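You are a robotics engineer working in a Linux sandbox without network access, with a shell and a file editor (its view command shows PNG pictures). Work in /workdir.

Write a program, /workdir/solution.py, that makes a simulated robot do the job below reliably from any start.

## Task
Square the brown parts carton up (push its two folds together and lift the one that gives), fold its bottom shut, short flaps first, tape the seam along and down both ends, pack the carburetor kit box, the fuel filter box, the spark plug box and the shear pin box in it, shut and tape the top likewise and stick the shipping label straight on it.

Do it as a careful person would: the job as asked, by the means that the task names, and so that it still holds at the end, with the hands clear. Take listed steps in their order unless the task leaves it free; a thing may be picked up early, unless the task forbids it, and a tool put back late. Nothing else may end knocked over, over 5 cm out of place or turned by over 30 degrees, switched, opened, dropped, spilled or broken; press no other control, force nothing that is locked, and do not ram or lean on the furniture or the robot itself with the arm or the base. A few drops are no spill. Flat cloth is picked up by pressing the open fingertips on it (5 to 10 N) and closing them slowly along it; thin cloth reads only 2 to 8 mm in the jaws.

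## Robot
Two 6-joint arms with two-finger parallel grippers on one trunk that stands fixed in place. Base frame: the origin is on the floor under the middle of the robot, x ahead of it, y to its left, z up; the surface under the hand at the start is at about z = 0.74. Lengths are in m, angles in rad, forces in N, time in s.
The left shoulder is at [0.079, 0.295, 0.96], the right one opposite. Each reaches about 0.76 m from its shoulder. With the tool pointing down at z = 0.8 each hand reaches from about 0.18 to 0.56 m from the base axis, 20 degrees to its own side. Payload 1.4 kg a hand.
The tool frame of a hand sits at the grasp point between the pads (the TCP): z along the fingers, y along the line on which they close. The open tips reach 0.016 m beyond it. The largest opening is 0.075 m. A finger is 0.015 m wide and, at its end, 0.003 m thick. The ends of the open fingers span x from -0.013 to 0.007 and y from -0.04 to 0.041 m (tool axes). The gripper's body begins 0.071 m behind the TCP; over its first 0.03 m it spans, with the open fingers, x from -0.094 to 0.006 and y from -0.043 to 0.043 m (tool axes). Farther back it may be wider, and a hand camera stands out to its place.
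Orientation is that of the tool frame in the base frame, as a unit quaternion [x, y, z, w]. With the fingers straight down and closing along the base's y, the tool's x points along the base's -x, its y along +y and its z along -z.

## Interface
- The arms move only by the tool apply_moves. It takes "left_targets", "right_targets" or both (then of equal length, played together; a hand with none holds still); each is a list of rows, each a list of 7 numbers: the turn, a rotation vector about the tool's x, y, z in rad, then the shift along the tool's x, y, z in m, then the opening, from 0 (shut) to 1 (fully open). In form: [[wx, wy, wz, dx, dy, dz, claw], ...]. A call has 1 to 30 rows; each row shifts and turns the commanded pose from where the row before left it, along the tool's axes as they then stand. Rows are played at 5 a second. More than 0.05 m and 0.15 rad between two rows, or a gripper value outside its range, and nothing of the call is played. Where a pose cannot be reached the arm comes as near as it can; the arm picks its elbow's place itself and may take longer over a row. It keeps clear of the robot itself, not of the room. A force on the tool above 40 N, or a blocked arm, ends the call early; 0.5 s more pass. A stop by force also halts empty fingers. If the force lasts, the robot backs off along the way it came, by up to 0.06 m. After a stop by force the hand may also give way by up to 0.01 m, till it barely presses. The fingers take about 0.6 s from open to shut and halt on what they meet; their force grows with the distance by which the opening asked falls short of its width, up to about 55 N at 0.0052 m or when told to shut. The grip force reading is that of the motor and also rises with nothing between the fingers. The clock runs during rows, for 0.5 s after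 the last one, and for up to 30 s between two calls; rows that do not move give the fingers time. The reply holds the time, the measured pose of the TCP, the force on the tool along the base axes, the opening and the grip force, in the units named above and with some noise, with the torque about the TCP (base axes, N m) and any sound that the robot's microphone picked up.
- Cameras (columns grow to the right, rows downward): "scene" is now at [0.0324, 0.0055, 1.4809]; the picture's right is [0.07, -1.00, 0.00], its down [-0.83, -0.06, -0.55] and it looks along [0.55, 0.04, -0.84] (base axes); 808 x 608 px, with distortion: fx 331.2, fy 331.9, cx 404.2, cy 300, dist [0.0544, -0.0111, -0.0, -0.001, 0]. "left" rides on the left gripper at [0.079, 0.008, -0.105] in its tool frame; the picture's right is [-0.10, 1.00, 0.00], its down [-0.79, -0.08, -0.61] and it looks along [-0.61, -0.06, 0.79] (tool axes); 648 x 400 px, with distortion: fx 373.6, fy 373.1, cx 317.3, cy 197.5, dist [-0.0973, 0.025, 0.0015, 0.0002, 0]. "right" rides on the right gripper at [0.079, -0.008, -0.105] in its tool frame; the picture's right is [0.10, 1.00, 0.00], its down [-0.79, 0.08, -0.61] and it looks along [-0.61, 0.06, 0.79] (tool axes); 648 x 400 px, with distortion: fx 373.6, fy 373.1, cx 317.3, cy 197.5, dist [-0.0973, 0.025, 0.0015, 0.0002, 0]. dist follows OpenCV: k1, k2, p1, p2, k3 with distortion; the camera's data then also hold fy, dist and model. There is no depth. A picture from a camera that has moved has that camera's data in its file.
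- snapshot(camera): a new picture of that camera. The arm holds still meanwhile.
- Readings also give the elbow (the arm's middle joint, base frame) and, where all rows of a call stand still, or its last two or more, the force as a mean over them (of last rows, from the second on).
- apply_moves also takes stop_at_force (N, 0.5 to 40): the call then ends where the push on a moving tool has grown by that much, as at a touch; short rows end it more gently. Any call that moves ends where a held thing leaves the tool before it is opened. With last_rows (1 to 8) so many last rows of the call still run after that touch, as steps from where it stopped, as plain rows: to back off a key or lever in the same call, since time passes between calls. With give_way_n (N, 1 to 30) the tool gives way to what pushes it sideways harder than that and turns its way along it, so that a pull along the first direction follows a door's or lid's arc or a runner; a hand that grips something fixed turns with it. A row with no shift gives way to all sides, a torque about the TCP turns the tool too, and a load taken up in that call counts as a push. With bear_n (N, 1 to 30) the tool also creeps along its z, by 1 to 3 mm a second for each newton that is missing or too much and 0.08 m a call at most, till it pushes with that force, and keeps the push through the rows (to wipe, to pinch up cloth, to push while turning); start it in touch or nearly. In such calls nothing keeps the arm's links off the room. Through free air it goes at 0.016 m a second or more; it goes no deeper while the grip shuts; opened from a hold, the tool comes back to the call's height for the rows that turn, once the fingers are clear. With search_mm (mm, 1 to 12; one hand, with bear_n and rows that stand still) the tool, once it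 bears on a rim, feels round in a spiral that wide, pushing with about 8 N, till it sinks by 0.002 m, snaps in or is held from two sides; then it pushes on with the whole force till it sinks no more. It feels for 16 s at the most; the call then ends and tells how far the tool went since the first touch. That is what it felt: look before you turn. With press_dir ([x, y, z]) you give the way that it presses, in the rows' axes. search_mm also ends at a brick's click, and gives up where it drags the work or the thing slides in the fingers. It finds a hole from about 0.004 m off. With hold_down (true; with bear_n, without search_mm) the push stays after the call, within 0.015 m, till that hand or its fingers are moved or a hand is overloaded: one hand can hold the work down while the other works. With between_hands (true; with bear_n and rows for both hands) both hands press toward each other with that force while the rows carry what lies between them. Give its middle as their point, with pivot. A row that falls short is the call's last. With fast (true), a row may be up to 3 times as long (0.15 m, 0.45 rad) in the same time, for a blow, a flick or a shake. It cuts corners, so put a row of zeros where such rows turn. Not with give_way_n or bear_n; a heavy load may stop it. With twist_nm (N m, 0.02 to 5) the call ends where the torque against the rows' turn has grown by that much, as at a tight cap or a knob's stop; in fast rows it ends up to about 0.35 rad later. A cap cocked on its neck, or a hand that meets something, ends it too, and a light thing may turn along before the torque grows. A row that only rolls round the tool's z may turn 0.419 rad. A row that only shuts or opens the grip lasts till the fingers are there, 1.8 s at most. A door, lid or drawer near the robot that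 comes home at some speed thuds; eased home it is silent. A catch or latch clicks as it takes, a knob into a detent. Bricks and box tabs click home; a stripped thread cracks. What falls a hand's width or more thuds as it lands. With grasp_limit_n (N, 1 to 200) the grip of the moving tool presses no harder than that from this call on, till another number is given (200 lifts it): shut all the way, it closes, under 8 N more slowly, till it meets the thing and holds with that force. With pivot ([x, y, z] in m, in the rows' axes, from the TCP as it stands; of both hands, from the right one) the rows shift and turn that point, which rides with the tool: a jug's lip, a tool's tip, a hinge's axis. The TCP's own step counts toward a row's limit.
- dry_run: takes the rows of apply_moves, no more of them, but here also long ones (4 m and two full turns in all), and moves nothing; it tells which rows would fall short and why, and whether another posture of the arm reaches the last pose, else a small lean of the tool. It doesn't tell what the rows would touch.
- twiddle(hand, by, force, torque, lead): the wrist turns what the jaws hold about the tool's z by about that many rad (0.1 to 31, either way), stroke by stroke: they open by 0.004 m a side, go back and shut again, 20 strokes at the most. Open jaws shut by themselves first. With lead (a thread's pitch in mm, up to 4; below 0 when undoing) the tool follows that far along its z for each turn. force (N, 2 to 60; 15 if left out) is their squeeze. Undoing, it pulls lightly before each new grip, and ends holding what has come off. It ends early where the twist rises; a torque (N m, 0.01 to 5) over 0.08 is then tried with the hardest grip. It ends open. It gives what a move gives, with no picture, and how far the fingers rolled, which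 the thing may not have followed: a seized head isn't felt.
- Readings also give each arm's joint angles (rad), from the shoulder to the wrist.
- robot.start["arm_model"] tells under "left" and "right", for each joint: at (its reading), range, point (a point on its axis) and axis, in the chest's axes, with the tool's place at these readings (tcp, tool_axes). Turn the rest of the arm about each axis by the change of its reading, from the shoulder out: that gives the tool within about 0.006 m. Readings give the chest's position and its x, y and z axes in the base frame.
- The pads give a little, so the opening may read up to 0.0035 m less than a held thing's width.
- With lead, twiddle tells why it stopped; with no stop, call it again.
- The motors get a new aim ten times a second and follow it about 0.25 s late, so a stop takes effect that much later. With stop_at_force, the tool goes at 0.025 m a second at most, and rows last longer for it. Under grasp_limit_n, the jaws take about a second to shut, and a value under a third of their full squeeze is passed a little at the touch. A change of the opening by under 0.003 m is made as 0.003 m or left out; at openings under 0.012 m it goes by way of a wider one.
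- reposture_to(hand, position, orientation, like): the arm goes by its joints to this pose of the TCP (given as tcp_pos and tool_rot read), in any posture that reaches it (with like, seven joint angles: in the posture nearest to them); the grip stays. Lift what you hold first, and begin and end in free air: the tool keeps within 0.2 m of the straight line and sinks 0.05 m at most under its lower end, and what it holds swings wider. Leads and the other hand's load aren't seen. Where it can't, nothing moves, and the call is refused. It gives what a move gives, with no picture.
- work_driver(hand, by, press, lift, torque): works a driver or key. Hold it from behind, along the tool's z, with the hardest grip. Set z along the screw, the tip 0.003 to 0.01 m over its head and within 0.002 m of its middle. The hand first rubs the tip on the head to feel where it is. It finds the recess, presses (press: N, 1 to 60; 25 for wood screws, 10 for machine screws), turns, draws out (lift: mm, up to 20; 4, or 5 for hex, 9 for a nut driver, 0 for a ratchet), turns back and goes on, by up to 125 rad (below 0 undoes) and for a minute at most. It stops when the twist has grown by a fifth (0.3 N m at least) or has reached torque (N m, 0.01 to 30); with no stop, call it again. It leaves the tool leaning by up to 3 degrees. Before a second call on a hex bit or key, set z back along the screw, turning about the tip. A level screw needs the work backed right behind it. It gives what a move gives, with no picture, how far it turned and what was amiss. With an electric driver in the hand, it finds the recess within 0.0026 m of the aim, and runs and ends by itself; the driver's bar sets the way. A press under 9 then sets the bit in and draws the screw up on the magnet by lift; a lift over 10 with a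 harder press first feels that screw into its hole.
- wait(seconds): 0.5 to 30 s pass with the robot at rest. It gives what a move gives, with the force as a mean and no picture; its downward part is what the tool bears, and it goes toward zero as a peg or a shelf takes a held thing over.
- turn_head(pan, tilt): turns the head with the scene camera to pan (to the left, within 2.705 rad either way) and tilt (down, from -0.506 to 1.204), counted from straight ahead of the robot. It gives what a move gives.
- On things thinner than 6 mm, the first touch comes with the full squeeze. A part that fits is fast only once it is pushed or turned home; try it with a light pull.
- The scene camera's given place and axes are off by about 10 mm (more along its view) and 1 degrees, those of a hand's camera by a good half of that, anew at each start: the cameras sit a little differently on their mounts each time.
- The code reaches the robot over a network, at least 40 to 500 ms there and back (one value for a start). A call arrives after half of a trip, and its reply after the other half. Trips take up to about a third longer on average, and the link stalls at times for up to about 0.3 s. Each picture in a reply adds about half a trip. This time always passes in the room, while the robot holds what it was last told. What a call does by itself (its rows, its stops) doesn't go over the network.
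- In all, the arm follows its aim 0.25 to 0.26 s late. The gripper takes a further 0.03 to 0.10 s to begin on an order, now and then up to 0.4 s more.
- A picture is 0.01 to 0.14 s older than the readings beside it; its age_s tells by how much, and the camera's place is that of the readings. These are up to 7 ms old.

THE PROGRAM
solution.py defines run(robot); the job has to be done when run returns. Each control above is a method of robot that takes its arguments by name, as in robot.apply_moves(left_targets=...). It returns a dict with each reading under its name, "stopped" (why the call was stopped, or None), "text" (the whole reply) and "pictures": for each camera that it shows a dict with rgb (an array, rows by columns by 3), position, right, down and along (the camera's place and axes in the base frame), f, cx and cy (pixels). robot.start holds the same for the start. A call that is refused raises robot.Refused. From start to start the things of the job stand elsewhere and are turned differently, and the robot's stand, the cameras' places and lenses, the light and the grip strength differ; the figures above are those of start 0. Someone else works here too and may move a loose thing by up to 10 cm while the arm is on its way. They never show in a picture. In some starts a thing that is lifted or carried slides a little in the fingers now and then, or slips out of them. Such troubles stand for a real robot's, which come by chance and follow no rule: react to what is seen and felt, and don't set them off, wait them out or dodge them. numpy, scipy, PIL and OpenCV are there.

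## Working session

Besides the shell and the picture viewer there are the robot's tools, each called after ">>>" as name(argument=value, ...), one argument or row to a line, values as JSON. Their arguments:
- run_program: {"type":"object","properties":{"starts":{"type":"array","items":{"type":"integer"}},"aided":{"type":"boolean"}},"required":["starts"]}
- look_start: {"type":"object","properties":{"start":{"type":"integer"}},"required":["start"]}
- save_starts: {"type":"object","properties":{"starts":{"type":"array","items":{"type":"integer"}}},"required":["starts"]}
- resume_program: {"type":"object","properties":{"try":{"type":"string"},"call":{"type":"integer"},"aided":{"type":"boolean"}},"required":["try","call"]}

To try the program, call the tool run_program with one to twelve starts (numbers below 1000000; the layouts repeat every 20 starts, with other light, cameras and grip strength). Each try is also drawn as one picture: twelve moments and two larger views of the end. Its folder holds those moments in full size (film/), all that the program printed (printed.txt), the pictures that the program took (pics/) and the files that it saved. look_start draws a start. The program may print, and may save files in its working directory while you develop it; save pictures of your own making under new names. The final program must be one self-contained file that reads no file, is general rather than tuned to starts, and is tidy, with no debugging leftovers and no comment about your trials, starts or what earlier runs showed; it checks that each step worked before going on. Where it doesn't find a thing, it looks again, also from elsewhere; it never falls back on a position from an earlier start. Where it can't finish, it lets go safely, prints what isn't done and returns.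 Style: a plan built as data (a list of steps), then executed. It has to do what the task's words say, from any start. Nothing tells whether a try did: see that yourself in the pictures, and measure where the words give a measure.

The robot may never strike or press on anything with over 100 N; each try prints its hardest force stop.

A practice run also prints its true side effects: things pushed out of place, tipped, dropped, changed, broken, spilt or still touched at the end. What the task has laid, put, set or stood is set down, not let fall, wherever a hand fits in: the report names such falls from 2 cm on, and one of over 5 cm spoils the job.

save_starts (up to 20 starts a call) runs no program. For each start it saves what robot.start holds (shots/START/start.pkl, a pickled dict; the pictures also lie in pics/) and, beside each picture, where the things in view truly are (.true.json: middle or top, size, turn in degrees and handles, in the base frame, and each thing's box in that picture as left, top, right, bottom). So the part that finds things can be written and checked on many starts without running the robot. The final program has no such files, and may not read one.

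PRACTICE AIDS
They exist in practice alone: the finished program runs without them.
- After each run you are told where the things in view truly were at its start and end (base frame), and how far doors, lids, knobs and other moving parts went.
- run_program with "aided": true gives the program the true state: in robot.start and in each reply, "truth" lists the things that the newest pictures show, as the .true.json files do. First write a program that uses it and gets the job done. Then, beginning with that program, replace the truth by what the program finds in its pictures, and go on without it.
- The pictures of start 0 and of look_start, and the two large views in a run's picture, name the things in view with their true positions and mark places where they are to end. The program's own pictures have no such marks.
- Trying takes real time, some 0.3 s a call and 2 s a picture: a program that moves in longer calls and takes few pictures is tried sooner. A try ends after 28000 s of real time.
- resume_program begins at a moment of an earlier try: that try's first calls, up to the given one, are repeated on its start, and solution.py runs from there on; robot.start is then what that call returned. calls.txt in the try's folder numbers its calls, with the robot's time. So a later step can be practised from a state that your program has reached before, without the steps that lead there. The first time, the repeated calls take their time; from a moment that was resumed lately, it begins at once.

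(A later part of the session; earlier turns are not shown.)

>>> run_program(
  starts=[4,8,10,3,12,19,15,6],
  aided=true,
)

```text
start 4: the program ran to its end; ended at 1198 s after 751 calls; force stops 0; side effects: none; picture: runs/097_start4/film.png
truly, at the start (base frame, m): brown parts carton middle [0.486, 0.032, 0.742], turned -103.0 degrees; carburetor kit box middle [0.486, 0.302, 0.757], turned 117.0 degrees; brown parts carton inside top [0.44, 0.043, 0.818], turned -103.0 degrees; fuel filter box middle [0.503, 0.441, 0.761], turned -79.0 degrees; spark plug box middle [0.37, 0.311, 0.753], turned -159.0 degrees; shear pin box middle [0.416, 0.464, 0.755], turned 71.0 degrees; brown parts carton back bottom flap middle [0.363, -0.092, 0.751], turned to 0.0 degrees (shut 90.0, open 0.0); brown parts carton front bottom flap middle [0.397, 0.053, 0.742], turned to 0.0 degrees (shut 90.0, open 0.0); brown parts carton left bottom flap middle [0.408, 0.082, 0.748], turned to 0.0 degrees (shut 90.0, open 0.0); brown parts carton back wall middle [0.452, -0.113, 0.751], turned to 178.0 degrees (shut 90.0, open 0.0); brown parts carton left wall middle [0.493, 0.062, 0.748], turned to 2.0 degrees (shut 90.0, open 0.0); brown parts carton back top flap middle [0.54, -0.134, 0.751], turned to 0.0 degrees (shut 90.0, open 0.0); brown parts carton front top flap middle [0.575, 0.012, 0.742], turned to 0.0 degrees (shut 90.0, open 0.0); brown parts carton left top flap middle [0.578, 0.042, 0.748], turned to 0.0 degrees (shut 90.0, open 0.0); red tape gun middle [0.424, -0.353, 0.769], turned 1.0 degrees
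truly, at the end (base frame, m): brown parts carton middle [0.433, 0.119, 0.795], turned 8.0 degrees; carburetor kit box middle [0.398, 0.072, 0.764], turned -169.0 degrees; fuel filter box middle [0.406, 0.003, 0.768], turned 8.0 degrees; spark plug box middle [0.497, 0.017, 0.76], turned -172.0 degrees; shear pin box middle [0.49, 0.086, 0.762], turned 9.0 degrees; red tape gun middle [0.419, -0.344, 0.769], turned 1.0 degrees
truly, parts that move: brown parts carton back bottom flap turns from 90 (shut) to 0 (open) degrees: 0 at the start, -75 to 90.3 on the way, 90 at the end; brown parts carton front bottom flap turns from 90 (shut) to 0 (open) degrees: 0 at the start, 0 to 90.3 on the way, 90 at the end; brown parts carton left bottom flap turns from 90 (shut) to 0 (open) degrees: 0 at the start, 0 to 150.8 on the way, 89.7 at the end; brown parts carton back wall turns from 90 (shut) to 0 (open) degrees: 178 at the start, 45 to 178 on the way, 92.2 at the end; brown parts carton left wall turns from 90 (shut) to 0 (open) degrees: 2 at the start, 2 to 135 on the way, 87.8 at the end; brown parts carton back top flap turns from 90 (shut) to 0 (open) degrees: 0 at the start, -1.1 to 90.3 on the way, 90.2 at the end; brown parts carton front top flap turns from 90 (shut) to 0 (open) degrees: 0 at the start, -2.2 to 90.3 on the way, 90.3 at the end; brown parts carton left top flap turns from 90 (shut) to 0 (open) degrees: 0 at the start, -79.1 to 135.3 on the way, 90 at the end

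start 8: the program ran to its end; ended at 1195 s after 759 calls; force stops 0; side effects: none; picture: runs/097_start8/film.png
truly, at the start (base frame, m): brown parts carton middle [0.43, 0.015, 0.742], turned -90.0 degrees; carburetor kit box middle [0.516, 0.378, 0.757], turned -5.0 degrees; brown parts carton inside top [0.383, 0.015, 0.818], turned -90.0 degrees; fuel filter box middle [0.53, 0.284, 0.761], turned -42.0 degrees; spark plug box middle [0.313, 0.286, 0.753], turned 172.0 degrees; shear pin box middle [0.327, 0.404, 0.755], turned -26.0 degrees; shipping label middle [0.6, -0.305, 0.815], turned -90.0 degrees; brown parts carton back bottom flap middle [0.339, -0.135, 0.751], turned to 0.0 degrees (shut 90.0, open 0.0); brown parts carton front bottom flap middle [0.339, 0.015, 0.742], turned to 0.0 degrees (shut 90.0, open 0.0); brown parts carton left bottom flap middle [0.343, 0.045, 0.748], turned to 0.0 degrees (shut 90.0, open 0.0); brown parts carton back wall middle [0.43, -0.135, 0.751], turned to 178.0 degrees (shut 90.0, open 0.0); brown parts carton left wall middle [0.43, 0.045, 0.748], turned to 2.0 degrees (shut 90.0, open 0.0); brown parts carton left top flap middle [0.517, 0.045, 0.748], turned to 0.0 degrees (shut 90.0, open 0.0); brown parts carton back top flap middle [0.521, -0.135, 0.751], turned to 0.0 degrees (shut 90.0, open 0.0); brown parts carton front top flap middle [0.521, 0.015, 0.742], turned to 0.0 degrees (shut 90.0, open 0.0)
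truly, at the end (base frame, m): brown parts carton middle [0.434, 0.107, 0.795], turned 11.0 degrees; carburetor kit box middle [0.405, 0.063, 0.764], turned 11.0 degrees; fuel filter box middle [0.417, -0.01, 0.768], turned 10.0 degrees; spark plug box middle [0.506, 0.01, 0.76], turned -169.0 degrees; shear pin box middle [0.494, 0.075, 0.762], turned 13.0 degrees; shipping label middle [0.445, 0.066, 0.85], turned -78.0 degrees; red tape gun middle [0.435, -0.428, 0.769], turned 5.0 degrees
truly, parts that move: brown parts carton back bottom flap turns from 90 (shut) to 0 (open) degrees: 0 at the start, -69.3 to 90.3 on the way, 90 at the end; brown parts carton front bottom flap turns from 90 (shut) to 0 (open) degrees: 0 at the start, -2.4 to 90.3 on the way, 90 at the end; brown parts carton left bottom flap turns from 90 (shut) to 0 (open) degrees: 0 at the start, 0 to 152.1 on the way, 89.7 at the end; brown parts carton back wall turns from 90 (shut) to 0 (open) degrees: 178 at the start, 45 to 178 on the way, 92.6 at the end; brown parts carton left wall turns from 90 (shut) to 0 (open) degrees: 2 at the start, 2 to 135 on the way, 87.4 at the end; brown parts carton left top flap turns from 90 (shut) to 0 (open) degrees: 0 at the start, -66.9 to 135.4 on the way, 89.9 at the end; brown parts carton back top flap turns from 90 (shut) to 0 (open) degrees: 0 at the start, -2.4 to 90.3 on the way, 90.2 at the end; brown parts carton front top flap turns from 90 (shut) to 0 (open) degrees: 0 at the start, -0.1 to 90.3 on the way, 90.2 at the end

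start 10: the program ran to its end; ended at 1471 s after 851 calls; force stops 1, the hardest at 40 N; side effects: parcel label is still touched; picture: runs/097_start10/film.png
truly, at the start (base frame, m): brown parts carton middle [0.272, -0.085, 0.742], turned -78.0 degrees; carburetor kit box middle [0.481, 0.024, 0.757], turned 22.0 degrees; brown parts carton inside top [0.226, -0.094, 0.818], turned -78.0 degrees; fuel filter box middle [0.421, 0.347, 0.761], turned 62.0 degrees; spark plug box middle [0.3, 0.142, 0.753], turned -81.0 degrees; shear pin box middle [0.273, 0.265, 0.755], turned -81.0 degrees; shipping label middle [0.565, -0.389, 0.815], turned -80.0 degrees; brown parts carton back top flap middle [0.392, -0.213, 0.751], turned to 0.0 degrees (shut 90.0, open 0.0); brown parts carton back wall middle [0.303, -0.231, 0.751], turned to 178.0 degrees (shut 90.0, open 0.0); brown parts carton front top flap middle [0.361, -0.066, 0.742], turned to 0.0 degrees (shut 90.0, open 0.0); brown parts carton left top flap middle [0.351, -0.037, 0.748], turned to 0.0 degrees (shut 90.0, open 0.0); brown parts carton back bottom flap middle [0.213, -0.25, 0.751], turned to 0.0 degrees (shut 90.0, open 0.0); brown parts carton left wall middle [0.266, -0.055, 0.748], turned to 2.0 degrees (shut 90.0, open 0.0); brown parts carton front bottom flap middle [0.183, -0.104, 0.742], turned to 0.0 degrees (shut 90.0, open 0.0); brown parts carton left bottom flap middle [0.18, -0.073, 0.748], turned to 0.0 degrees (shut 90.0, open 0.0); red tape gun middle [0.328, -0.419, 0.769], turned -6.0 degrees
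truly, at the end (base frame, m): brown parts carton middle [0.433, 0.113, 0.795], turned 10.0 degrees; carburetor kit box middle [0.406, 0.067, 0.764], turned 11.0 degrees; fuel filter box middle [0.414, -0.005, 0.768], turned 11.0 degrees; spark plug box middle [0.506, 0.012, 0.76], turned 10.0 degrees; shear pin box middle [0.492, 0.077, 0.762], turned 9.0 degrees; shipping label middle [0.282, -0.473, 0.988], turned 149.0 degrees; red tape gun middle [0.328, -0.413, 0.769], turned -7.0 degrees; label feeder middle [0.591, -0.384, 0.777], turned -80.0 degrees
truly, parts that move: brown parts carton back top flap turns from 90 (shut) to 0 (open) degrees: 0 at the start, -1.4 to 90.3 on the way, 90.3 at the end; brown parts carton back wall turns from 90 (shut) to 0 (open) degrees: 178 at the start, 45 to 178 on the way, 92.5 at the end; brown parts carton front top flap turns from 90 (shut) to 0 (open) degrees: 0 at the start, 0 to 90.3 on the way, 90.3 at the end; brown parts carton left top flap turns from 90 (shut) to 0 (open) degrees: 0 at the start, -61.9 to 135.3 on the way, 90 at the end; brown parts carton back bottom flap turns from 90 (shut) to 0 (open) degrees: 0 at the start, -80.8 to 90.3 on the way, 90 at the end; brown parts carton left wall turns from 90 (shut) to 0 (open) degrees: 2 at the start, 2 to 135 on the way, 87.5 at the end; brown parts carton front bottom flap turns from 90 (shut) to 0 (open) degrees: 0 at the start, 0 to 90.3 on the way, 90 at the end; brown parts carton left bottom flap turns from 90 (shut) to 0 (open) degrees: 0 at the start, -0.1 to 151.5 on the way, 89.7 at the end

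start 3: the program ran to its end; ended at 1371 s after 845 calls; force stops 0; side effects: none; picture: runs/097_start3/film.png
truly, at the start (base frame, m): brown parts carton middle [0.38, 0.039, 0.742], turned -104.0 degrees; carburetor kit box middle [0.379, 0.309, 0.757], turned 57.0 degrees; brown parts carton inside top [0.335, 0.051, 0.818], turned -104.0 degrees; fuel filter box middle [0.516, 0.23, 0.761], turned -168.0 degrees; spark plug box middle [0.216, 0.236, 0.753], turned -124.0 degrees; shear pin box middle [0.267, 0.447, 0.755], turned 1.0 degrees; shipping label middle [0.514, -0.214, 0.815], turned -105.0 degrees; brown parts carton back bottom flap middle [0.255, -0.084, 0.751], turned to 0.0 degrees (shut 90.0, open 0.0); brown parts carton front bottom flap middle [0.292, 0.062, 0.742], turned to 0.0 degrees (shut 90.0, open 0.0); brown parts carton left bottom flap middle [0.303, 0.09, 0.748], turned to 0.0 degrees (shut 90.0, open 0.0); brown parts carton back wall middle [0.343, -0.106, 0.751], turned to 178.0 degrees (shut 90.0, open 0.0); brown parts carton left wall middle [0.388, 0.068, 0.748], turned to 2.0 degrees (shut 90.0, open 0.0); brown parts carton back top flap middle [0.432, -0.129, 0.751], turned to 0.0 degrees (shut 90.0, open 0.0); brown parts carton front top flap middle [0.469, 0.016, 0.742], turned to 0.0 degrees (shut 90.0, open 0.0); brown parts carton left top flap middle [0.472, 0.047, 0.748], turned to 0.0 degrees (shut 90.0, open 0.0); label feeder middle [0.539, -0.221, 0.777], turned -105.0 degrees
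truly, at the end (base frame, m): brown parts carton middle [0.427, 0.172, 0.795], turned 11.0 degrees; carburetor kit box middle [0.395, 0.122, 0.764], turned 14.0 degrees; fuel filter box middle [0.401, 0.055, 0.768], turned -167.0 degrees; spark plug box middle [0.5, 0.073, 0.76], turned -171.0 degrees; shear pin box middle [0.485, 0.138, 0.762], turned 9.0 degrees; shipping label middle [0.438, 0.13, 0.85], turned -79.0 degrees; red tape gun middle [0.347, -0.393, 0.769], turned -5.0 degrees
truly, parts that move: brown parts carton back bottom flap turns from 90 (shut) to 0 (open) degrees: 0 at the start, -84.3 to 90.3 on the way, 90 at the end; brown parts carton front bottom flap turns from 90 (shut) to 0 (open) degrees: 0 at the start, 0 to 90.3 on the way, 90 at the end; brown parts carton left bottom flap turns from 90 (shut) to 0 (open) degrees: 0 at the start, 0 to 152.1 on the way, 89.7 at the end; brown parts carton back wall turns from 90 (shut) to 0 (open) degrees: 178 at the start, 45 to 178 on the way, 92.4 at the end; brown parts carton left wall turns from 90 (shut) to 0 (open) degrees: 2 at the start, 2 to 135 on the way, 87.6 at the end; brown parts carton back top flap turns from 90 (shut) to 0 (open) degrees: 0 at the start, -1.4 to 90.3 on the way, 90.2 at the end; brown parts carton front top flap turns from 90 (shut) to 0 (open) degrees: 0 at the start, -1 to 90.3 on the way, 90.2 at the end; brown parts carton left top flap turns from 90 (shut) to 0 (open) degrees: 0 at the start, -72.5 to 135.3 on the way, 89.9 at the end

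start 12: the program ran to its end; ended at 1398 s after 809 calls; force stops 0; side effects: none; picture: runs/097_start12/film.png
truly, at the start (base frame, m): brown parts carton middle [0.422, 0.019, 0.742], turned -82.0 degrees; carburetor kit box middle [0.422, 0.247, 0.757], turned -101.0 degrees; brown parts carton inside top [0.375, 0.012, 0.818], turned -82.0 degrees; fuel filter box middle [0.404, 0.355, 0.761], turned 0.0 degrees; spark plug box middle [0.221, 0.347, 0.753], turned -162.0 degrees; shear pin box middle [0.278, 0.185, 0.755], turned 44.0 degrees; shipping label middle [0.392, -0.353, 0.815], turned -91.0 degrees; brown parts carton back bottom flap middle [0.352, -0.142, 0.751], turned to 0.0 degrees (shut 90.0, open 0.0); brown parts carton front bottom flap middle [0.331, 0.006, 0.742], turned to 0.0 degrees (shut 90.0, open 0.0); brown parts carton back wall middle [0.443, -0.13, 0.751], turned to 178.0 degrees (shut 90.0, open 0.0); brown parts carton left bottom flap middle [0.331, 0.036, 0.748], turned to 0.0 degrees (shut 90.0, open 0.0); brown parts carton left wall middle [0.418, 0.049, 0.748], turned to 2.0 degrees (shut 90.0, open 0.0); brown parts carton back top flap middle [0.533, -0.117, 0.751], turned to 0.0 degrees (shut 90.0, open 0.0); brown parts carton front top flap middle [0.512, 0.031, 0.742], turned to 0.0 degrees (shut 90.0, open 0.0); brown parts carton left top flap middle [0.504, 0.061, 0.748], turned to 0.0 degrees (shut 90.0, open 0.0); label feeder middle [0.418, -0.353, 0.777], turned -91.0 degrees
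truly, at the end (base frame, m): brown parts carton middle [0.43, 0.116, 0.795], turned 10.0 degrees; carburetor kit box middle [0.4, 0.067, 0.764], turned -168.0 degrees; fuel filter box middle [0.402, -0.003, 0.768], turned 10.0 degrees; spark plug box middle [0.498, 0.015, 0.76], turned -170.0 degrees; shear pin box middle [0.493, 0.084, 0.762], turned 11.0 degrees; shipping label middle [0.441, 0.075, 0.85], turned -80.0 degrees; red tape gun middle [0.334, -0.509, 0.769], turned 8.0 degrees; label feeder middle [0.418, -0.353, 0.777], turned -91.0 degrees
truly, parts that move: brown parts carton back bottom flap turns from 90 (shut) to 0 (open) degrees: 0 at the start, -86.6 to 90.3 on the way, 90 at the end; brown parts carton front bottom flap turns from 90 (shut) to 0 (open) degrees: 0 at the start, -3.3 to 90.4 on the way, 90 at the end; brown parts carton back wall turns from 90 (shut) to 0 (open) degrees: 178 at the start, 45 to 178 on the way, 92.6 at the end; brown parts carton left bottom flap turns from 90 (shut) to 0 (open) degrees: 0 at the start, 0 to 152 on the way, 89.7 at the end; brown parts carton left wall turns from 90 (shut) to 0 (open) degrees: 2 at the start, 2 to 135 on the way, 87.4 at the end; brown parts carton back top flap turns from 90 (shut) to 0 (open) degrees: 0 at the start, -1.5 to 90.3 on the way, 90.2 at the end; brown parts carton front top flap turns from 90 (shut) to 0 (open) degrees: 0 at the start, -0.7 to 90.3 on the way, 90.2 at the end; brown parts carton left top flap turns from 90 (shut) to 0 (open) degrees: 0 at the start, -70.6 to 135.3 on the way, 89.9 at the end

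start 19: the program ran to its end; ended at 1387 s after 807 calls; force stops 0; side effects: none; picture: runs/097_start19/film.png
truly, at the start (base frame, m): brown parts carton middle [0.365, 0.019, 0.742], turned -112.0 degrees; carburetor kit box middle [0.542, 0.295, 0.757], turned -149.0 degrees; brown parts carton inside top [0.322, 0.036, 0.818], turned -112.0 degrees; fuel filter box middle [0.574, 0.125, 0.761], turned 122.0 degrees; spark plug box middle [0.4, 0.248, 0.753], turned 15.0 degrees; shear pin box middle [0.31, 0.384, 0.755], turned -123.0 degrees; shipping label middle [0.589, -0.34, 0.815], turned -80.0 degrees; brown parts carton back bottom flap middle [0.225, -0.086, 0.751], turned to 0.0 degrees (shut 90.0, open 0.0); brown parts carton back wall middle [0.309, -0.121, 0.751], turned to 178.0 degrees (shut 90.0, open 0.0); brown parts carton front bottom flap middle [0.281, 0.053, 0.742], turned to 0.0 degrees (shut 90.0, open 0.0); brown parts carton left bottom flap middle [0.295, 0.079, 0.748], turned to 0.0 degrees (shut 90.0, open 0.0); brown parts carton left wall middle [0.377, 0.046, 0.748], turned to 2.0 degrees (shut 90.0, open 0.0); brown parts carton back top flap middle [0.394, -0.155, 0.751], turned to 0.0 degrees (shut 90.0, open 0.0); brown parts carton front top flap middle [0.45, -0.016, 0.742], turned to 0.0 degrees (shut 90.0, open 0.0); brown parts carton left top flap middle [0.458, 0.014, 0.748], turned to 0.0 degrees (shut 90.0, open 0.0); red tape gun middle [0.365, -0.438, 0.769], turned 2.0 degrees
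truly, at the end (base frame, m): brown parts carton middle [0.434, 0.113, 0.795], turned 9.0 degrees; carburetor kit box middle [0.399, 0.067, 0.764], turned -171.0 degrees; brown parts carton inside top [0.446, 0.037, 0.748], turned 9.0 degrees; fuel filter box middle [0.401, -0.001, 0.768], turned -169.0 degrees; spark plug box middle [0.501, 0.013, 0.76], turned 8.0 degrees; shear pin box middle [0.489, 0.081, 0.762], turned -171.0 degrees; shipping label middle [0.445, 0.071, 0.85], turned -81.0 degrees; red tape gun middle [0.359, -0.427, 0.769], turned 3.0 degrees
truly, parts that move: brown parts carton back bottom flap turns from 90 (shut) to 0 (open) degrees: 0 at the start, -75.2 to 90.3 on the way, 90 at the end; brown parts carton back wall turns from 90 (shut) to 0 (open) degrees: 178 at the start, 45 to 178 on the way, 92.6 at the end; brown parts carton front bottom flap turns from 90 (shut) to 0 (open) degrees: 0 at the start, -3.8 to 90.3 on the way, 90 at the end; brown parts carton left bottom flap turns from 90 (shut) to 0 (open) degrees: 0 at the start, 0 to 150.1 on the way, 89.7 at the end; brown parts carton left wall turns from 90 (shut) to 0 (open) degrees: 2 at the start, 2 to 135 on the way, 87.4 at the end; brown parts carton back top flap turns from 90 (shut) to 0 (open) degrees: 0 at the start, -1 to 90.3 on the way, 90.2 at the end; brown parts carton front top flap turns from 90 (shut) to 0 (open) degrees: 0 at the start, 0 to 90.3 on the way, 90.2 at the end; brown parts carton left top flap turns from 90 (shut) to 0 (open) degrees: 0 at the start, -77.8 to 135.3 on the way, 89.9 at the end

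start 15: the program ran to its end; ended at 681 s after 440 calls; force stops 0; side effects: none; picture: runs/097_start15/film.png
truly, at the start (base frame, m): brown parts carton middle [0.458, 0.03, 0.742], turned -116.0 degrees; carburetor kit box middle [0.443, 0.468, 0.757], turned -20.0 degrees; brown parts carton inside top [0.416, 0.051, 0.818], turned -116.0 degrees; fuel filter box middle [0.617, 0.147, 0.761], turned 27.0 degrees; spark plug box middle [0.519, 0.317, 0.753], turned 148.0 degrees; shear pin box middle [0.373, 0.285, 0.755], turned 50.0 degrees; shipping label middle [0.598, -0.238, 0.815], turned -91.0 degrees; brown parts carton back bottom flap middle [0.31, -0.063, 0.751], turned to 0.0 degrees (shut 90.0, open 0.0); brown parts carton back wall middle [0.391, -0.104, 0.751], turned to 178.0 degrees (shut 90.0, open 0.0); brown parts carton front bottom flap middle [0.377, 0.071, 0.742], turned to 0.0 degrees (shut 90.0, open 0.0); brown parts carton left bottom flap middle [0.393, 0.096, 0.748], turned to 0.0 degrees (shut 90.0, open 0.0); brown parts carton back top flap middle [0.473, -0.145, 0.751], turned to 0.0 degrees (shut 90.0, open 0.0); brown parts carton left wall middle [0.472, 0.057, 0.748], turned to 2.0 degrees (shut 90.0, open 0.0); brown parts carton front top flap middle [0.54, -0.011, 0.742], turned to 0.0 degrees (shut 90.0, open 0.0); brown parts carton left top flap middle [0.55, 0.018, 0.748], turned to 0.0 degrees (shut 90.0, open 0.0); label feeder middle [0.624, -0.238, 0.777], turned -91.0 degrees
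truly, at the end (base frame, m): fuel filter box middle [0.312, 0.525, 0.761], turned -29.0 degrees; spark plug box middle [0.519, 0.317, 0.753], turned 148.0 degrees; shipping label middle [0.598, -0.238, 0.815], turned -91.0 degrees
truly, parts that move: brown parts carton back bottom flap turns from 90 (shut) to 0 (open) degrees: 0 at the start, -75.2 to 90.3 on the way, 90.3 at the end; brown parts carton back wall turns from 90 (shut) to 0 (open) degrees: 178 at the start, 45 to 178 on the way, 92.4 at the end; brown parts carton front bottom flap turns from 90 (shut) to 0 (open) degrees: 0 at the start, -0.4 to 90.3 on the way, 90.3 at the end; brown parts carton left bottom flap turns from 90 (shut) to 0 (open) degrees: 0 at the start, 0 to 147.8 on the way, 90 at the end; brown parts carton back top flap turns from 90 (shut) to 0 (open) degrees: 0 at the start, -1.2 to 7.1 on the way, -0.2 at the end; brown parts carton left wall turns from 90 (shut) to 0 (open) degrees: 2 at the start, 2 to 135 on the way, 87.6 at the end; brown parts carton front top flap turns from 90 (shut) to 0 (open) degrees: 0 at the start, -1.9 to 3.8 on the way, 1.8 at the end; brown parts carton left top flap turns from 90 (shut) to 0 (open) degrees: 0 at the start, -0.3 to 1.5 on the way, 1.5 at the end

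start 6: the program ran to its end; ended at 150 s after 101 calls; force stops 0; side effects: none; picture: runs/097_start6/film.png
truly, at the start (base frame, m): carburetor kit box middle [0.629, 0.15, 0.757], turned 6.0 degrees; brown parts carton inside top [0.249, -0.147, 0.818], turned -104.0 degrees; fuel filter box middle [0.513, 0.075, 0.761], turned -151.0 degrees; spark plug box middle [0.345, 0.072, 0.753], turned -134.0 degrees; shear pin box middle [0.519, 0.231, 0.755], turned -135.0 degrees; shipping label middle [0.223, -0.471, 0.815], turned -147.0 degrees; brown parts carton front top flap middle [0.384, -0.181, 0.742], turned to 0.0 degrees (shut 90.0, open 0.0); brown parts carton left top flap middle [0.387, -0.151, 0.748], turned to 0.0 degrees (shut 90.0, open 0.0); brown parts carton back top flap middle [0.348, -0.326, 0.751], turned to 0.0 degrees (shut 90.0, open 0.0); brown parts carton back wall middle [0.259, -0.304, 0.751], turned to 178.0 degrees (shut 90.0, open 0.0); brown parts carton left wall middle [0.302, -0.129, 0.748], turned to 2.0 degrees (shut 90.0, open 0.0); brown parts carton front bottom flap middle [0.207, -0.137, 0.742], turned to 0.0 degrees (shut 90.0, open 0.0); brown parts carton left bottom flap middle [0.218, -0.108, 0.748], turned to 0.0 degrees (shut 90.0, open 0.0); brown parts carton back bottom flap middle [0.17, -0.282, 0.751], turned to 0.0 degrees (shut 90.0, open 0.0); label feeder middle [0.238, -0.493, 0.777], turned -147.0 degrees; carton leaflet middle [0.614, -0.409, 0.873], turned -137.0 degrees
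truly, at the end (base frame, m): carton leaflet middle [0.614, -0.409, 0.873], turned -137.0 degrees
truly, parts that move: brown parts carton front top flap turns from 90 (shut) to 0 (open) degrees: 0 at the start, 0 to 0 on the way, 0 at the end; brown parts carton left top flap turns from 90 (shut) to 0 (open) degrees: 0 at the start, 0 to 0 on the way, 0 at the end; brown parts carton back top flap turns from 90 (shut) to 0 (open) degrees: 0 at the start, 0 to 0 on the way, 0 at the end; brown parts carton back wall turns from 90 (shut) to 0 (open) degrees: 178 at the start, 178 to 178 on the way, 178 at the end; brown parts carton left wall turns from 90 (shut) to 0 (open) degrees: 2 at the start, 2 to 2 on the way, 2 at the end; brown parts carton front bottom flap turns from 90 (shut) to 0 (open) degrees: 0 at the start, 0 to 0 on the way, 0 at the end; brown parts carton left bottom flap turns from 90 (shut) to 0 (open) degrees: 0 at the start, 0 to 0 on the way, 0 at the end; brown parts carton back bottom flap turns from 90 (shut) to 0 (open) degrees: 0 at the start, 0 to 0 on the way, 0 at the end
```

```bash
cd /workdir; cat dev/st; for s in 4 8 10 3 12 19 15 6; do echo "--- $s"; cat runs/097_start$s/printed.txt | cut -c1-220 | tail -12; done
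```

```text
#!/usr/bin/env python3
"""st RUN [width]: per start, troubles and end"""
import sys,glob,re
W=int(sys.argv[2]) if len(sys.argv)>2 else 150
for r in sys.argv[1].split(','):
  for d in sorted(glob.glob(f'/workdir/runs/{r}_*'),key=lambda s:int(s.rsplit('start')[1])):
    out=[]; n='0'
    for l in open(d+'/log.txt'):
        m=re.match(r'#(\d+)',l); n=m.group(1) if m else n
        if l.startswith('TROUBLE'): out.append(f"#{n} "+l[8:].strip().replace("Trouble(","").replace('a move ended early ','')[:W])
        elif l.startswith('  @') and out: out[-1]+=' @'+'<'.join(x for x in l[4:].strip().split(' < ') if not x.startswith(('play','move:','go:','carry_out')))[:60]
        elif l.startswith(('END','FAIL')): out.append(l.strip()[:W])
        elif 'While letting' in l: out.append(l.strip()[7:W])
    print(d.split('/')[-1],'\n    '.join(out))
--- 4
--- 8
--- 10
--- 3
--- 12
--- 19
--- 15
--- 6
```

```bash
cd /workdir; dev/st 097 170; ls runs/097_start10 | head -30; grep -h "stuck\|laid\|held\|left behind" runs/097_start*/log.txt | cut -c1-200
```

```text
097_start3 END done t 1370 real 1587
097_start4 END done t 1198 real 1401
097_start6 #73 1 'there is no room for the shear pin box') @free_spot:2251<move_box:2258<clear_work_area:2271
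    #80 1 'there is no room for the shear pin box') @free_spot:2251<move_box:2258<clear_work_area:2271
    #87 1 'there is no room for the shear pin box') @free_spot:2251<move_box:2258<clear_work_area:2271
    #94 1 'there is no room for the shear pin box') @free_spot:2251<move_box:2258<clear_work_area:2271
    END FAIL 1 t 150 real 153
097_start8 END done t 1195 real 1412
097_start10 #732 29 '(stopped in row 5 (right hand): the held thing left the tool; the commanded pose is now the measured one)') @lay_gun:1806<return_gun:1849
    #783 31 '(stopped in row 3 (right hand): the force on the tool passed its limit at 40 N (the readings are from after the stop); the commanded pose is now the measured one)') @set_grip:638<pinch_label:2396<take_label:2408
    #804 31 'the shipping label is not to be seen') @find:1246<take_label:2406
    #824 31 'the shipping label is not to be seen') @find:1246<take_label:2406
    #844 31 'the shipping label is not to be seen') @find:1246<take_label:2406
    END FAIL 31 t 1471 real 1712
097_start12 #714 29 'the handle of the tape gun is not between the fingers') @grip_gun:1795<return_gun:1848
    END done t 1398 real 1607
097_start15 #317 10 'the tape does not run in one piece down the near end') @near_end:2003<tape:2019
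    #351 10 '(stopped in row 1 (right hand): the held thing left the tool; the commanded pose is now the measured one)') @roll:1895<start:1927<tape:2014
    #373 8 'the tape gun is not to be seen') @find:1246<turn_gun:1839
    #393 8 'the tape gun is not to be seen') @find:1246<turn_gun:1839
    #413 8 'the tape gun is not to be seen') @find:1246<turn_gun:1839
    #433 8 'the tape gun is not to be seen') @find:1246<turn_gun:1839
    END FAIL 8 t 681 real 758
097_start19 END done t 1386 real 1580
calls.txt
ck00_0.pkl
ck01_63.pkl
ck02_133.pkl
ck03_175.pkl
ck04_181.pkl
ck05_197.pkl
ck06_208.pkl
ck07_232.pkl
ck08_265.pkl
ck09_280.pkl
ck10_305.pkl
ck11_359.pkl
ck12_366.pkl
ck13_368.pkl
ck14_385.pkl
ck15_405.pkl
ck16_425.pkl
ck17_442.pkl
ck18_462.pkl
ck19_493.pkl
ck20_524.pkl
ck21_555.pkl
ck22_586.pkl
ck23_616.pkl
ck24_648.pkl
ck25_650.pkl
ck26_659.pkl
ck27_714.pkl
ck28_721.pkl
#732 R 253,-425,797 e3,-2,0 o0 stopped in row 5 (right hand): the held thing left the tool; the commanded pose is now the  | C[428,-42,795]y-29t90 bbf90 btf90 ltf90 rbf90 rtf90
  print: Trying to put the tape gun back: a move ended early (stopped in row 5 (right hand): the held thing left the tool; the co
TROUBLE 29 Trouble('a move ended early (stopped in row 5 (right hand): the held thing left the tool; the commanded pose is now the measured one)')
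    left behind 0 (true [-125,-381,10] -17 58 )
    held [-2.5,11.1] [8,2] 100 83 (true [21,22,52] -6 24 )
    held [-3.4,15.3] [6,1] 99 89 (true [13,26,40] 0 25 )
    laid (true [1,34,-3] 0 0 )
    stuck 4m 33m 437m 95 (true [1,34,-3] 0 0 )
#351 L 349,-27,934 e36,-44,52 o33 R 583,-112,1084 e23,-4,16 o0 stopped in row 1 (right hand): the held thing left the tool; the commanded pose is now the  | bbf90 fbf90 ftf2 lbf90 lw88 rbf90
  print: Trying to tape the bottom: a move ended early (stopped in row 1 (right hand): the held thing left the tool; the commande
TROUBLE 10 Trouble('a move ended early (stopped in row 1 (right hand): the held thing left the tool; the commanded pose is now the measured one)')
    left behind 0 (true [69,-393,11] 2 60 )
    held [-1.1,15.9] [14,0] 100 85 (true [11,31,55] 1 24 )
    held [-1.3,16.0] [14,1] 100 84 (true [10,28,53] 0 24 )
    laid (true [1,34,-3] 0 0 )
    stuck 1m 33m -86m 96 (true [1,34,-3] 0 0 )
    left behind 0 (true [4,-318,15] -25 50 )
    held [0.3,15.5] [14,3] 93 84 (true [5,25,50] 0 23 )
    held [-0.2,15.6] [14,3] 95 85 (true [5,27,50] 0 23 )
    laid (true [0,34,-3] 0 0 )
    stuck 4m 35m 342m 96 (true [0,34,-3] 0 0 )
    left behind 0 (true [180,-310,13] -9 52 )
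    held [-0.2,16.8] [19,3] 100 80 (true [5,28,56] 1 23 )
    held [-0.4,16.9] [20,1] 100 80 (true [6,30,54] 1 23 )
    laid (true [3,32,-3] 1 0 )
    stuck 1m 32m 1.5 94 (true [3,33,-3] 1 0 )
    left behind 0 (true [75,-356,21] -7 51 )
    held [-1.0,15.1] [8,5] 101 90 (true [10,29,55] 2 24 )
    held [-1.0,15.5] [10,4] 101 88 (true [2,31,55] 1 24 )
    laid (true [-1,34,-3] 2 0 )
    stuck 3m 34m 1.8 98 (true [0,34,-3] 1 0 )
```

View /workdir/runs/097_start15/film.png

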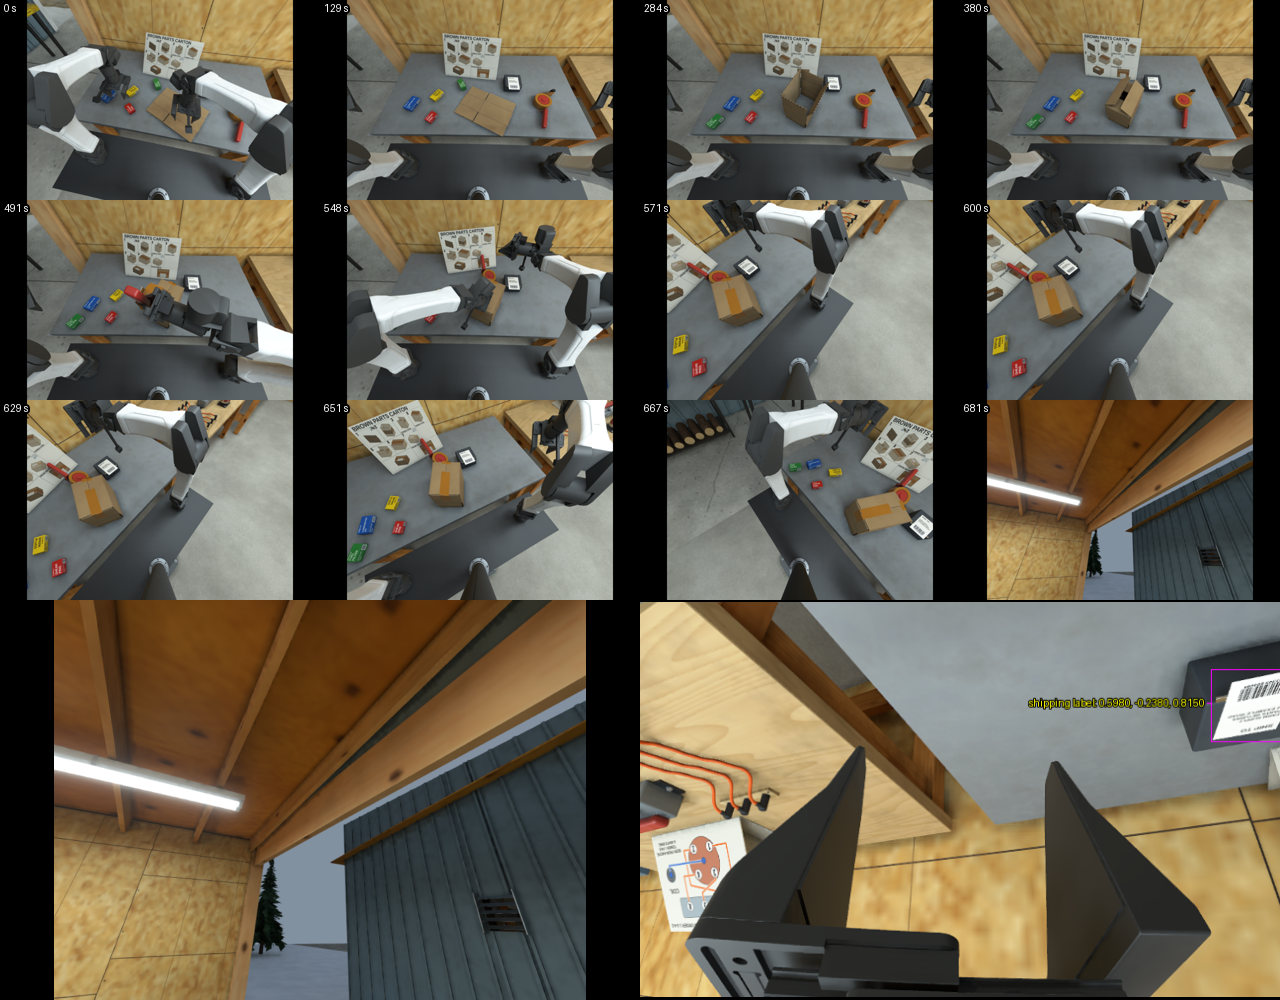

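```bash
cd /workdir; awk '/^#26[0-9] /{c=1} c' runs/097_start15/log.txt | awk '/^#36[0-9] /{exit} {print}' | cut -c1-190 | grep -v "^    miss" | tail -150
```

```text
== 9 take the tape gun for the bottom (call 263, t 405)
#264 look scene | bbf53
    carton [413,-50] -26.1 -1.7 [92.8,93.1,53.5,52.7] 98 (err [4,-21] -2 true 90,90,53,53)
#265 look scene | bbf53
    find tape gun ([413,-356,769] -100.7 86 100)
#266 R 403,-406,822 e-1,-1,5 o60   | bbf53 fbf53 lbf90 lw87 rbf90
#267 look scene | C[408,-28,869]y156t90 bbf53 lbf90 lw87 rbf90
    confirm tape gun 0
#268 R 404,-405,783 e1,0,5 o60   | C[408,-28,869]y156t90 bbf53 lbf90 lw87 rbf90
#269 R 405,-405,753 e1,0,5 o60   | C[408,-28,869]y156t90 bbf53 lbf90 lw87
#270 R 403,-406,753 e0,0,5 o22   | C[408,-28,869]y156t90 bbf53 lbf90 lw87
#271 R 399,-406,853 e-9,8,-18 o22   | C[408,-28,869]y156t90 bbf53 lbf90 lw87 rbf90
    gun [-32,7,-7]
#272 wait   | C[408,-28,869]y156t90 bbf53 lbf90 lw87 rbf90
== 10 tape the bottom (call 272, t 417)
#273 L 347,-16,1014 e-3,3,-2 o74   | C[408,-28,869]y156t90 bbf53 fbf53 lbf90 lw87 rbf90
#274 L 346,-11,931 e29,-25,42 o74   | C[408,-28,869]y156t90 bbf90 fbf85 lbf90 rbf90
#275 L 342,-17,929 e22,-18,46 o68   | C[406,-32,869]y156t90 bbf90 btf4 fbf89 ftf-2 lbf90 rbf90
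#276 L 344,-17,929 e18,-28,46 o60   | C[408,-31,869]y156t90 bbf90 btf3 fbf90 lbf90 rbf90
#277 L 344,-18,929 e22,-31,47 o55   | C[408,-29,869]y156t90 bbf90 btf2 fbf90 lbf90 rbf90
#278 L 344,-19,930 e23,-34,47 o47   | C[408,-28,869]y156t90 bbf90 fbf90 lbf90 rbf90
#279 L 345,-20,930 e23,-37,47 o42   | C[409,-27,869]y156t90 bbf90 fbf90 lbf90 rbf90
#280 L 345,-20,929 e25,-39,47 o36   | C[410,-26,869]y156t90 bbf90 fbf90 lbf90 rbf90
    straddle [-4,-3,4]
#281 look scene | bbf90 fbf90 ftf3 lbf90 lw88 rbf90
    shifted [-2,1,0] -73m
#282 R 575,-109,1135 e3,-2,-47 o22   | bbf90 fbf90 ftf3 lbf90 lw88 rbf90
#283 L 345,-21,930 e33,-38,49 o34 R 574,-108,1068 e-7,1,-25 o22   | bbf90 fbf90 ftf3 lbf90 lw88 rbf90
    roller [149,1,-30] [142,3,-20] [-1,-6]
#284 L 345,-21,930 e33,-38,49 o34 R 556,-102,1039 e-3,-3,-38 o22   | bbf90 fbf90 ftf3 lbf90 lw88 rbf90
    roller [126,-4,-57] [123,-5,-49] [2,-2]
#285 L 345,-21,930 e33,-38,49 o34 R 551,-97,1045 e1,-6,-36 o22   | bbf90 fbf90 ftf3 lbf90 lw88 rbf90
    roller [123,-1,-52] [120,-2,-44] [2,0]
#286 L 345,-21,930 e33,-38,49 o34 R 547,-95,1050 e7,-9,-33 o22   | bbf90 fbf90 ftf3 lbf90 lw88 rbf90
    roller [123,1,-48] [119,1,-39] [2,0]
#287 L 344,-21,929 e7,-21,39 o34 R 554,-99,1056 e44,-26,1 o22  heard: rip | bbf90 fbf90 ftf2 lbf90 lw88 rbf90
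    roller [125,-1,-41] [121,-3,-34] [2,-3]
#288 L 343,-22,929 e7,-21,39 o34 R 556,-100,1062 e43,-26,-6 o22   | bbf90 fbf90 ftf2 lbf90 lw88 rbf90
    roller [121,-2,-34] [119,-5,-28] [4,-1]
#289 L 343,-22,929 e7,-21,39 o34 R 556,-99,1064 e46,-28,-15 o22   | bbf90 fbf90 ftf2 lbf90 lw88 rbf90
    roller [121,-3,-32] [120,-5,-26] [6,5]
#290 L 343,-22,929 e7,-21,39 o34 R 553,-96,1077 e47,-29,-18 o22  heard: rip | bbf90 fbf90 ftf2 lbf90 lw88 rbf90
    roller [121,-2,-19] [120,-4,-14] [7,9]
#291 L 343,-22,929 e7,-21,39 o34 R 552,-93,1086 e48,-29,-19 o22   | bbf90 fbf90 ftf2 lbf90 lw88 rbf90
    roller [121,-1,-11] [121,-1,-5] [8,12]
#292 L 344,-22,929 e10,-23,41 o33 R 514,-62,1098 e7,-2,-19 o22  heard: rip | bbf90 fbf90 ftf2 lbf90 lw88 rbf90
    roller [47,6,7] [48,5,14] [4,8]
#293 L 345,-22,929 e33,-38,49 o33 R 455,-47,1108 e-4,2,16 o22  heard: snap, rip | bbf90 fbf90 ftf2 lbf90 lw88 rbf90
    roller [30,-1,10] [30,-1,14] [5,0]
    bias [4,-4,-14]
#294 look scene | bbf90 fbf90 ftf2 lbf90 lw88 rbf90
#295 L 345,-21,929 e29,-36,48 o33 R 432,-33,1109 e7,0,26 o22  heard: rip | bbf90 fbf90 ftf2 lbf90 lw88 rbf90
    roller [12,4,14] [12,3,13] [2,0]
#296 L 394,152,987 e-2,-1,-2 o33   | bbf90 fbf90 ftf2 lbf90 lw88 rbf90
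#297 R 400,-20,1110 e6,1,28 o22  heard: rip | bbf90 fbf90 ftf2 lbf90 lw88 rbf90
    roller [-17,3,15] [-19,2,14] [0,0]
#298 R 359,-2,1110 e7,2,32 o22  heard: rip | bbf90 fbf90 ftf2 lbf90 lw88 rbf90
    roller [-47,2,16] [-50,0,14] [-2,0]
#299 R 299,27,1102 e6,3,36 o22  heard: rip, rip | bbf90 fbf90 ftf2 lbf90 lw88 rbf90
    roller [-73,2,19] [-78,1,14] [-4,0]
#300 R 240,53,1081 e5,0,31 o22  heard: rip | bbf90 fbf90 ftf2 lbf90 lw88 rbf90
    roller [-92,3,21] [-98,-1,14] [-5,0]
#301 look scene | bbf90 fbf90 ftf2 lbf90 lw88 rbf90
#302 L 464,-51,965 e3,-2,13 o1   | bbf90 fbf90 ftf2 lbf90 lw88 rbf90
#303 L 461,-46,927 e16,-17,41 o1   | bbf90 fbf90 ftf2 lbf90 lw88 rbf90
#304 L 461,-46,927 e16,-17,41 o1 R 233,53,1079 e2,3,20 o22   | bbf90 fbf90 ftf2 lbf90 lw88 rbf90
    roller [-97,1,21] [-103,-5,14] [-6,0]
#305 L 461,-46,927 e16,-17,41 o1 R 219,54,1057 e-4,1,-8 o22   | bbf90 fbf90 ftf2 lbf90 lw88 rbf90
    roller [-116,-16,-11] [-126,-21,-12] [5,0]
#306 L 461,-46,928 e16,-17,41 o1 R 212,72,1054 e-4,-1,-30 o22   | bbf90 fbf90 ftf2 lbf90 lw88 rbf90
    roller [-124,7,-12] [-133,4,-11] [0,-3]
#307 L 461,-46,928 e16,-17,41 o1 R 208,71,1049 e-3,0,-30 o22   | bbf90 fbf90 ftf2 lbf90 lw88 rbf90
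    roller [-126,2,-16] [-136,-1,-15] [-1,-4]
#308 L 461,-46,927 e29,-22,42 o1 R 214,64,1046 e-12,6,-28 o22   | bbf90 fbf90 ftf2 lbf90 lw88 rbf90
    roller [-114,-5,-15] [-125,-7,-15] [2,-5]
#309 L 460,-46,926 e47,-29,43 o1 R 214,64,1044 e-29,17,-22 o22  heard: rip | bbf90 fbf90 ftf2 lbf90 lw88 rbf90
    roller [-114,-5,-17] [-124,-8,-16] [6,-6]
#310 L 461,-47,926 e47,-29,43 o1 R 218,68,1036 e-28,17,-18 o22  heard: rip | bbf90 fbf90 ftf2 lbf90 lw88 rbf90
    roller [-113,1,-25] [-123,-2,-24] [5,-8]
#311 L 460,-46,926 e47,-29,43 o1 R 218,69,1023 e-28,18,-16 o22   | bbf90 fbf90 ftf2 lbf90 lw88 rbf90
    roller [-114,2,-39] [-125,0,-38] [4,-10]
#312 L 460,-46,926 e47,-29,43 o1 R 217,68,1013 e-27,18,-13 o22  heard: rip | bbf90 fbf90 ftf2 lbf90 lw88 rbf90
    roller [-114,2,-49] [-124,-1,-48] [2,-12]
#313 L 460,-47,926 e37,-26,43 o1 R 233,58,1019 e-23,11,-29 o22  heard: snap | bbf90 fbf90 lbf90 lw88 rbf90
    roller [-114,2,-57] [-124,0,-54] [1,-10]
#314 L 460,-48,926 e15,-19,41 o1 R 228,59,1035 e-5,-3,-44 o22   | bbf90 fbf90 lbf90 lw88 rbf90
    roller [-152,-1,-57] [-164,-2,-52] [2,-4]
#315 L 485,4,984 e-1,-2,-2 o1   | bbf90 fbf90 lbf90 lw88 rbf90
#316 L 263,498,1031 e3,-1,1 o74   | bbf90 fbf90 lbf90 lw88 rbf90
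#317 R 247,54,1156 e-3,3,-46 o22   | bbf90 fbf90 lbf90 lw88 rbf90
    roller [-156,5,57] [-165,4,63] [-2,-2]
  print: Trying to tape the bottom: the tape does not run in one piece down the near end.
TROUBLE 10 Trouble('the tape does not run in one piece down the near end')
  @ near_end:2003 < tape:2019 < carry_out:2586
#318 look scene | bbf90 fbf90 lbf90 lw88 rbf90
#319 L 264,498,1110 e1,0,-1 o74   | bbf90 fbf90 lbf90 lw88 rbf90
#320 R 245,52,1240 e-1,3,-40 o22   | bbf90 fbf90 lbf90 rbf90
#321 L 263,499,1032 e2,0,2 o74   | bbf90 fbf90 lbf90 rbf90
#322 R 402,-405,864 e-7,9,-8 o22   | bbf90 fbf90 lbf90 lw88 rbf90
#323 R 402,-406,800 e-8,9,-6 o22   | bbf90 fbf90 lbf90 lw88 rbf90
#324 R 398,-404,752 e-5,1,6 o22   | bbf90 fbf90 lbf90 lw88 rbf90
#325 R 402,-404,752 e-1,1,7 o60   | bbf90 fbf90 lbf90 lw88 rbf90
#326 R 392,-403,837 e-6,1,-5 o60   | bbf90 fbf90 lbf90 lw88 rbf90
#327 R 257,-498,1026 e-2,1,-3 o75   | 
#328 wait   | 
== 8 turn the tape gun round for the bottom (call 328, t 513)
#329 look scene | C[408,-28,869]y156t90
    find tape gun ([411,-354,769] -100.6 86 100)
#330 wait   | C[408,-28,869]y156t90
== 9 take the tape gun for the bottom (call 330, t 514)
#331 look scene | C[408,-28,869]y156t90
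    carton [413,-50] -26.5 -1.5 [95.1,93.0,19.1,87.7] 98 (err [4,-21] -2 true 90,90,90,90)
#332 look scene | C[408,-28,869]y156t90
    find tape gun ([412,-353,769] -101.0 86 100)
#333 R 401,-401,822 e-1,1,5 o60   | C[408,-28,869]y156t90 bbf90 lbf90 lw88 rbf90
#334 look scene | C[408,-28,869]y156t90 bbf90 lbf90 lw88 rbf90
    confirm tape gun 0
#335 R 402,-402,782 e0,1,4 o60   | C[408,-28,869]y156t90 bbf90 lbf90 lw88 rbf90
#336 R 403,-402,752 e0,1,5 o60   | C[408,-28,869]y156t90 bbf90 lbf90 lw88
#337 R 399,-402,750 e-2,0,3 o22   | C[408,-28,869]y156t90 bbf90 lbf90 lw88
#338 R 395,-402,852 e-11,10,-18 o22   | C[408,-28,869]y156t90 bbf90 lbf90 lw88 rbf90
    gun [-31,8,-3]
#339 wait   | C[408,-28,869]y156t90 bbf90 lbf90 lw88 rbf90
== 10 tape the bottom (call 339, t 526)
#340 L 349,-19,1022 e-1,-1,6 o74   | C[408,-28,869]y156t90 bbf90 fbf90 lbf90 lw88 rbf90
#341 L 329,-5,929 e14,-20,38 o74   | C[406,-34,869]y156t90 bbf90 btf6 fbf90 lbf90 rbf90
#342 L 342,-20,928 e15,-20,43 o68   | C[422,-46,869]y156t90 bbf90 btf6 fbf90 lbf90 rbf90
#343 L 344,-21,930 e19,-40,47 o60   | C[422,-44,869]y156t90 bbf90 btf3 fbf90 lbf90 rbf90
#344 L 345,-21,930 e23,-42,48 o54   | C[424,-42,869]y156t90 bbf90 fbf90 lbf90 rbf90
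#345 L 345,-21,930 e24,-42,48 o48   | C[424,-41,869]y156t90 bbf90 fbf90 lbf90 rbf90
#346 L 345,-21,929 e26,-43,48 o42   | C[425,-40,869]y156t90 bbf90 fbf90 lbf90 rbf90
#347 L 345,-21,929 e26,-43,48 o33   | C[426,-38,869]y156t90 bbf90 fbf90 lbf90 rbf90
    straddle [-3,-4,4]
#348 look scene | bbf90 fbf90 ftf3 lbf90 lw88 rbf90
#349 R 575,-113,1137 e3,-3,-46 o22   | bbf90 fbf90 ftf3 lbf90 lw88 rbf90
#350 L 345,-21,929 e33,-39,49 o33 R 581,-111,1085 e-2,0,-9 o14  heard: thud | bbf90 fbf90 ftf2 lbf90 lw88 rbf90
    roller [167,11,-14] [123,-18,-131] [-8,-14]
#351 L 349,-27,934 e36,-44,52 o33 R 583,-112,1084 e23,-4,16 o0 stopped in row 1 (right hand): the held thing left the tool; the commanded pose is now the  | bbf90 fbf90 ftf2 lbf90 lw88 rbf90
  print: Trying to tape the bottom: a move ended early (stopped in row 1 (right hand): the held thing left the tool; the commande
TROUBLE 10 Trouble('a move ended early (stopped in row 1 (right hand): the held thing left the tool; the commanded pose is now the measured one)')
  @ play:603 < move:632 < roll:1895 < start:1927 < tape:2014
#352 look scene | bbf90 fbf90 ftf2 lbf90 lw88 rbf90
#353 L 343,-21,997 e-2,3,-10 o33   | bbf90 fbf90 ftf2 lbf90 lw88 rbf90
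#354 reposture_to   | bbf90 fbf90 ftf2 lbf90 lw88 rbf90
#355 R 585,-111,1162 e2,0,-6 o0   | bbf90 fbf90 ftf2 lbf90 lw88 rbf90
#356 reposture_to   | bbf90 fbf90 ftf2 lbf90 lw88 rbf90
#357 L 262,502,1030 e2,2,0 o75   | bbf90 fbf90 ftf2 lbf90 lw88 rbf90
#358 R 265,-500,1030 e4,0,1 o74   | 
#359 wait   | 
== 8 turn the tape gun round for the bottom (call 359, t 561)
```

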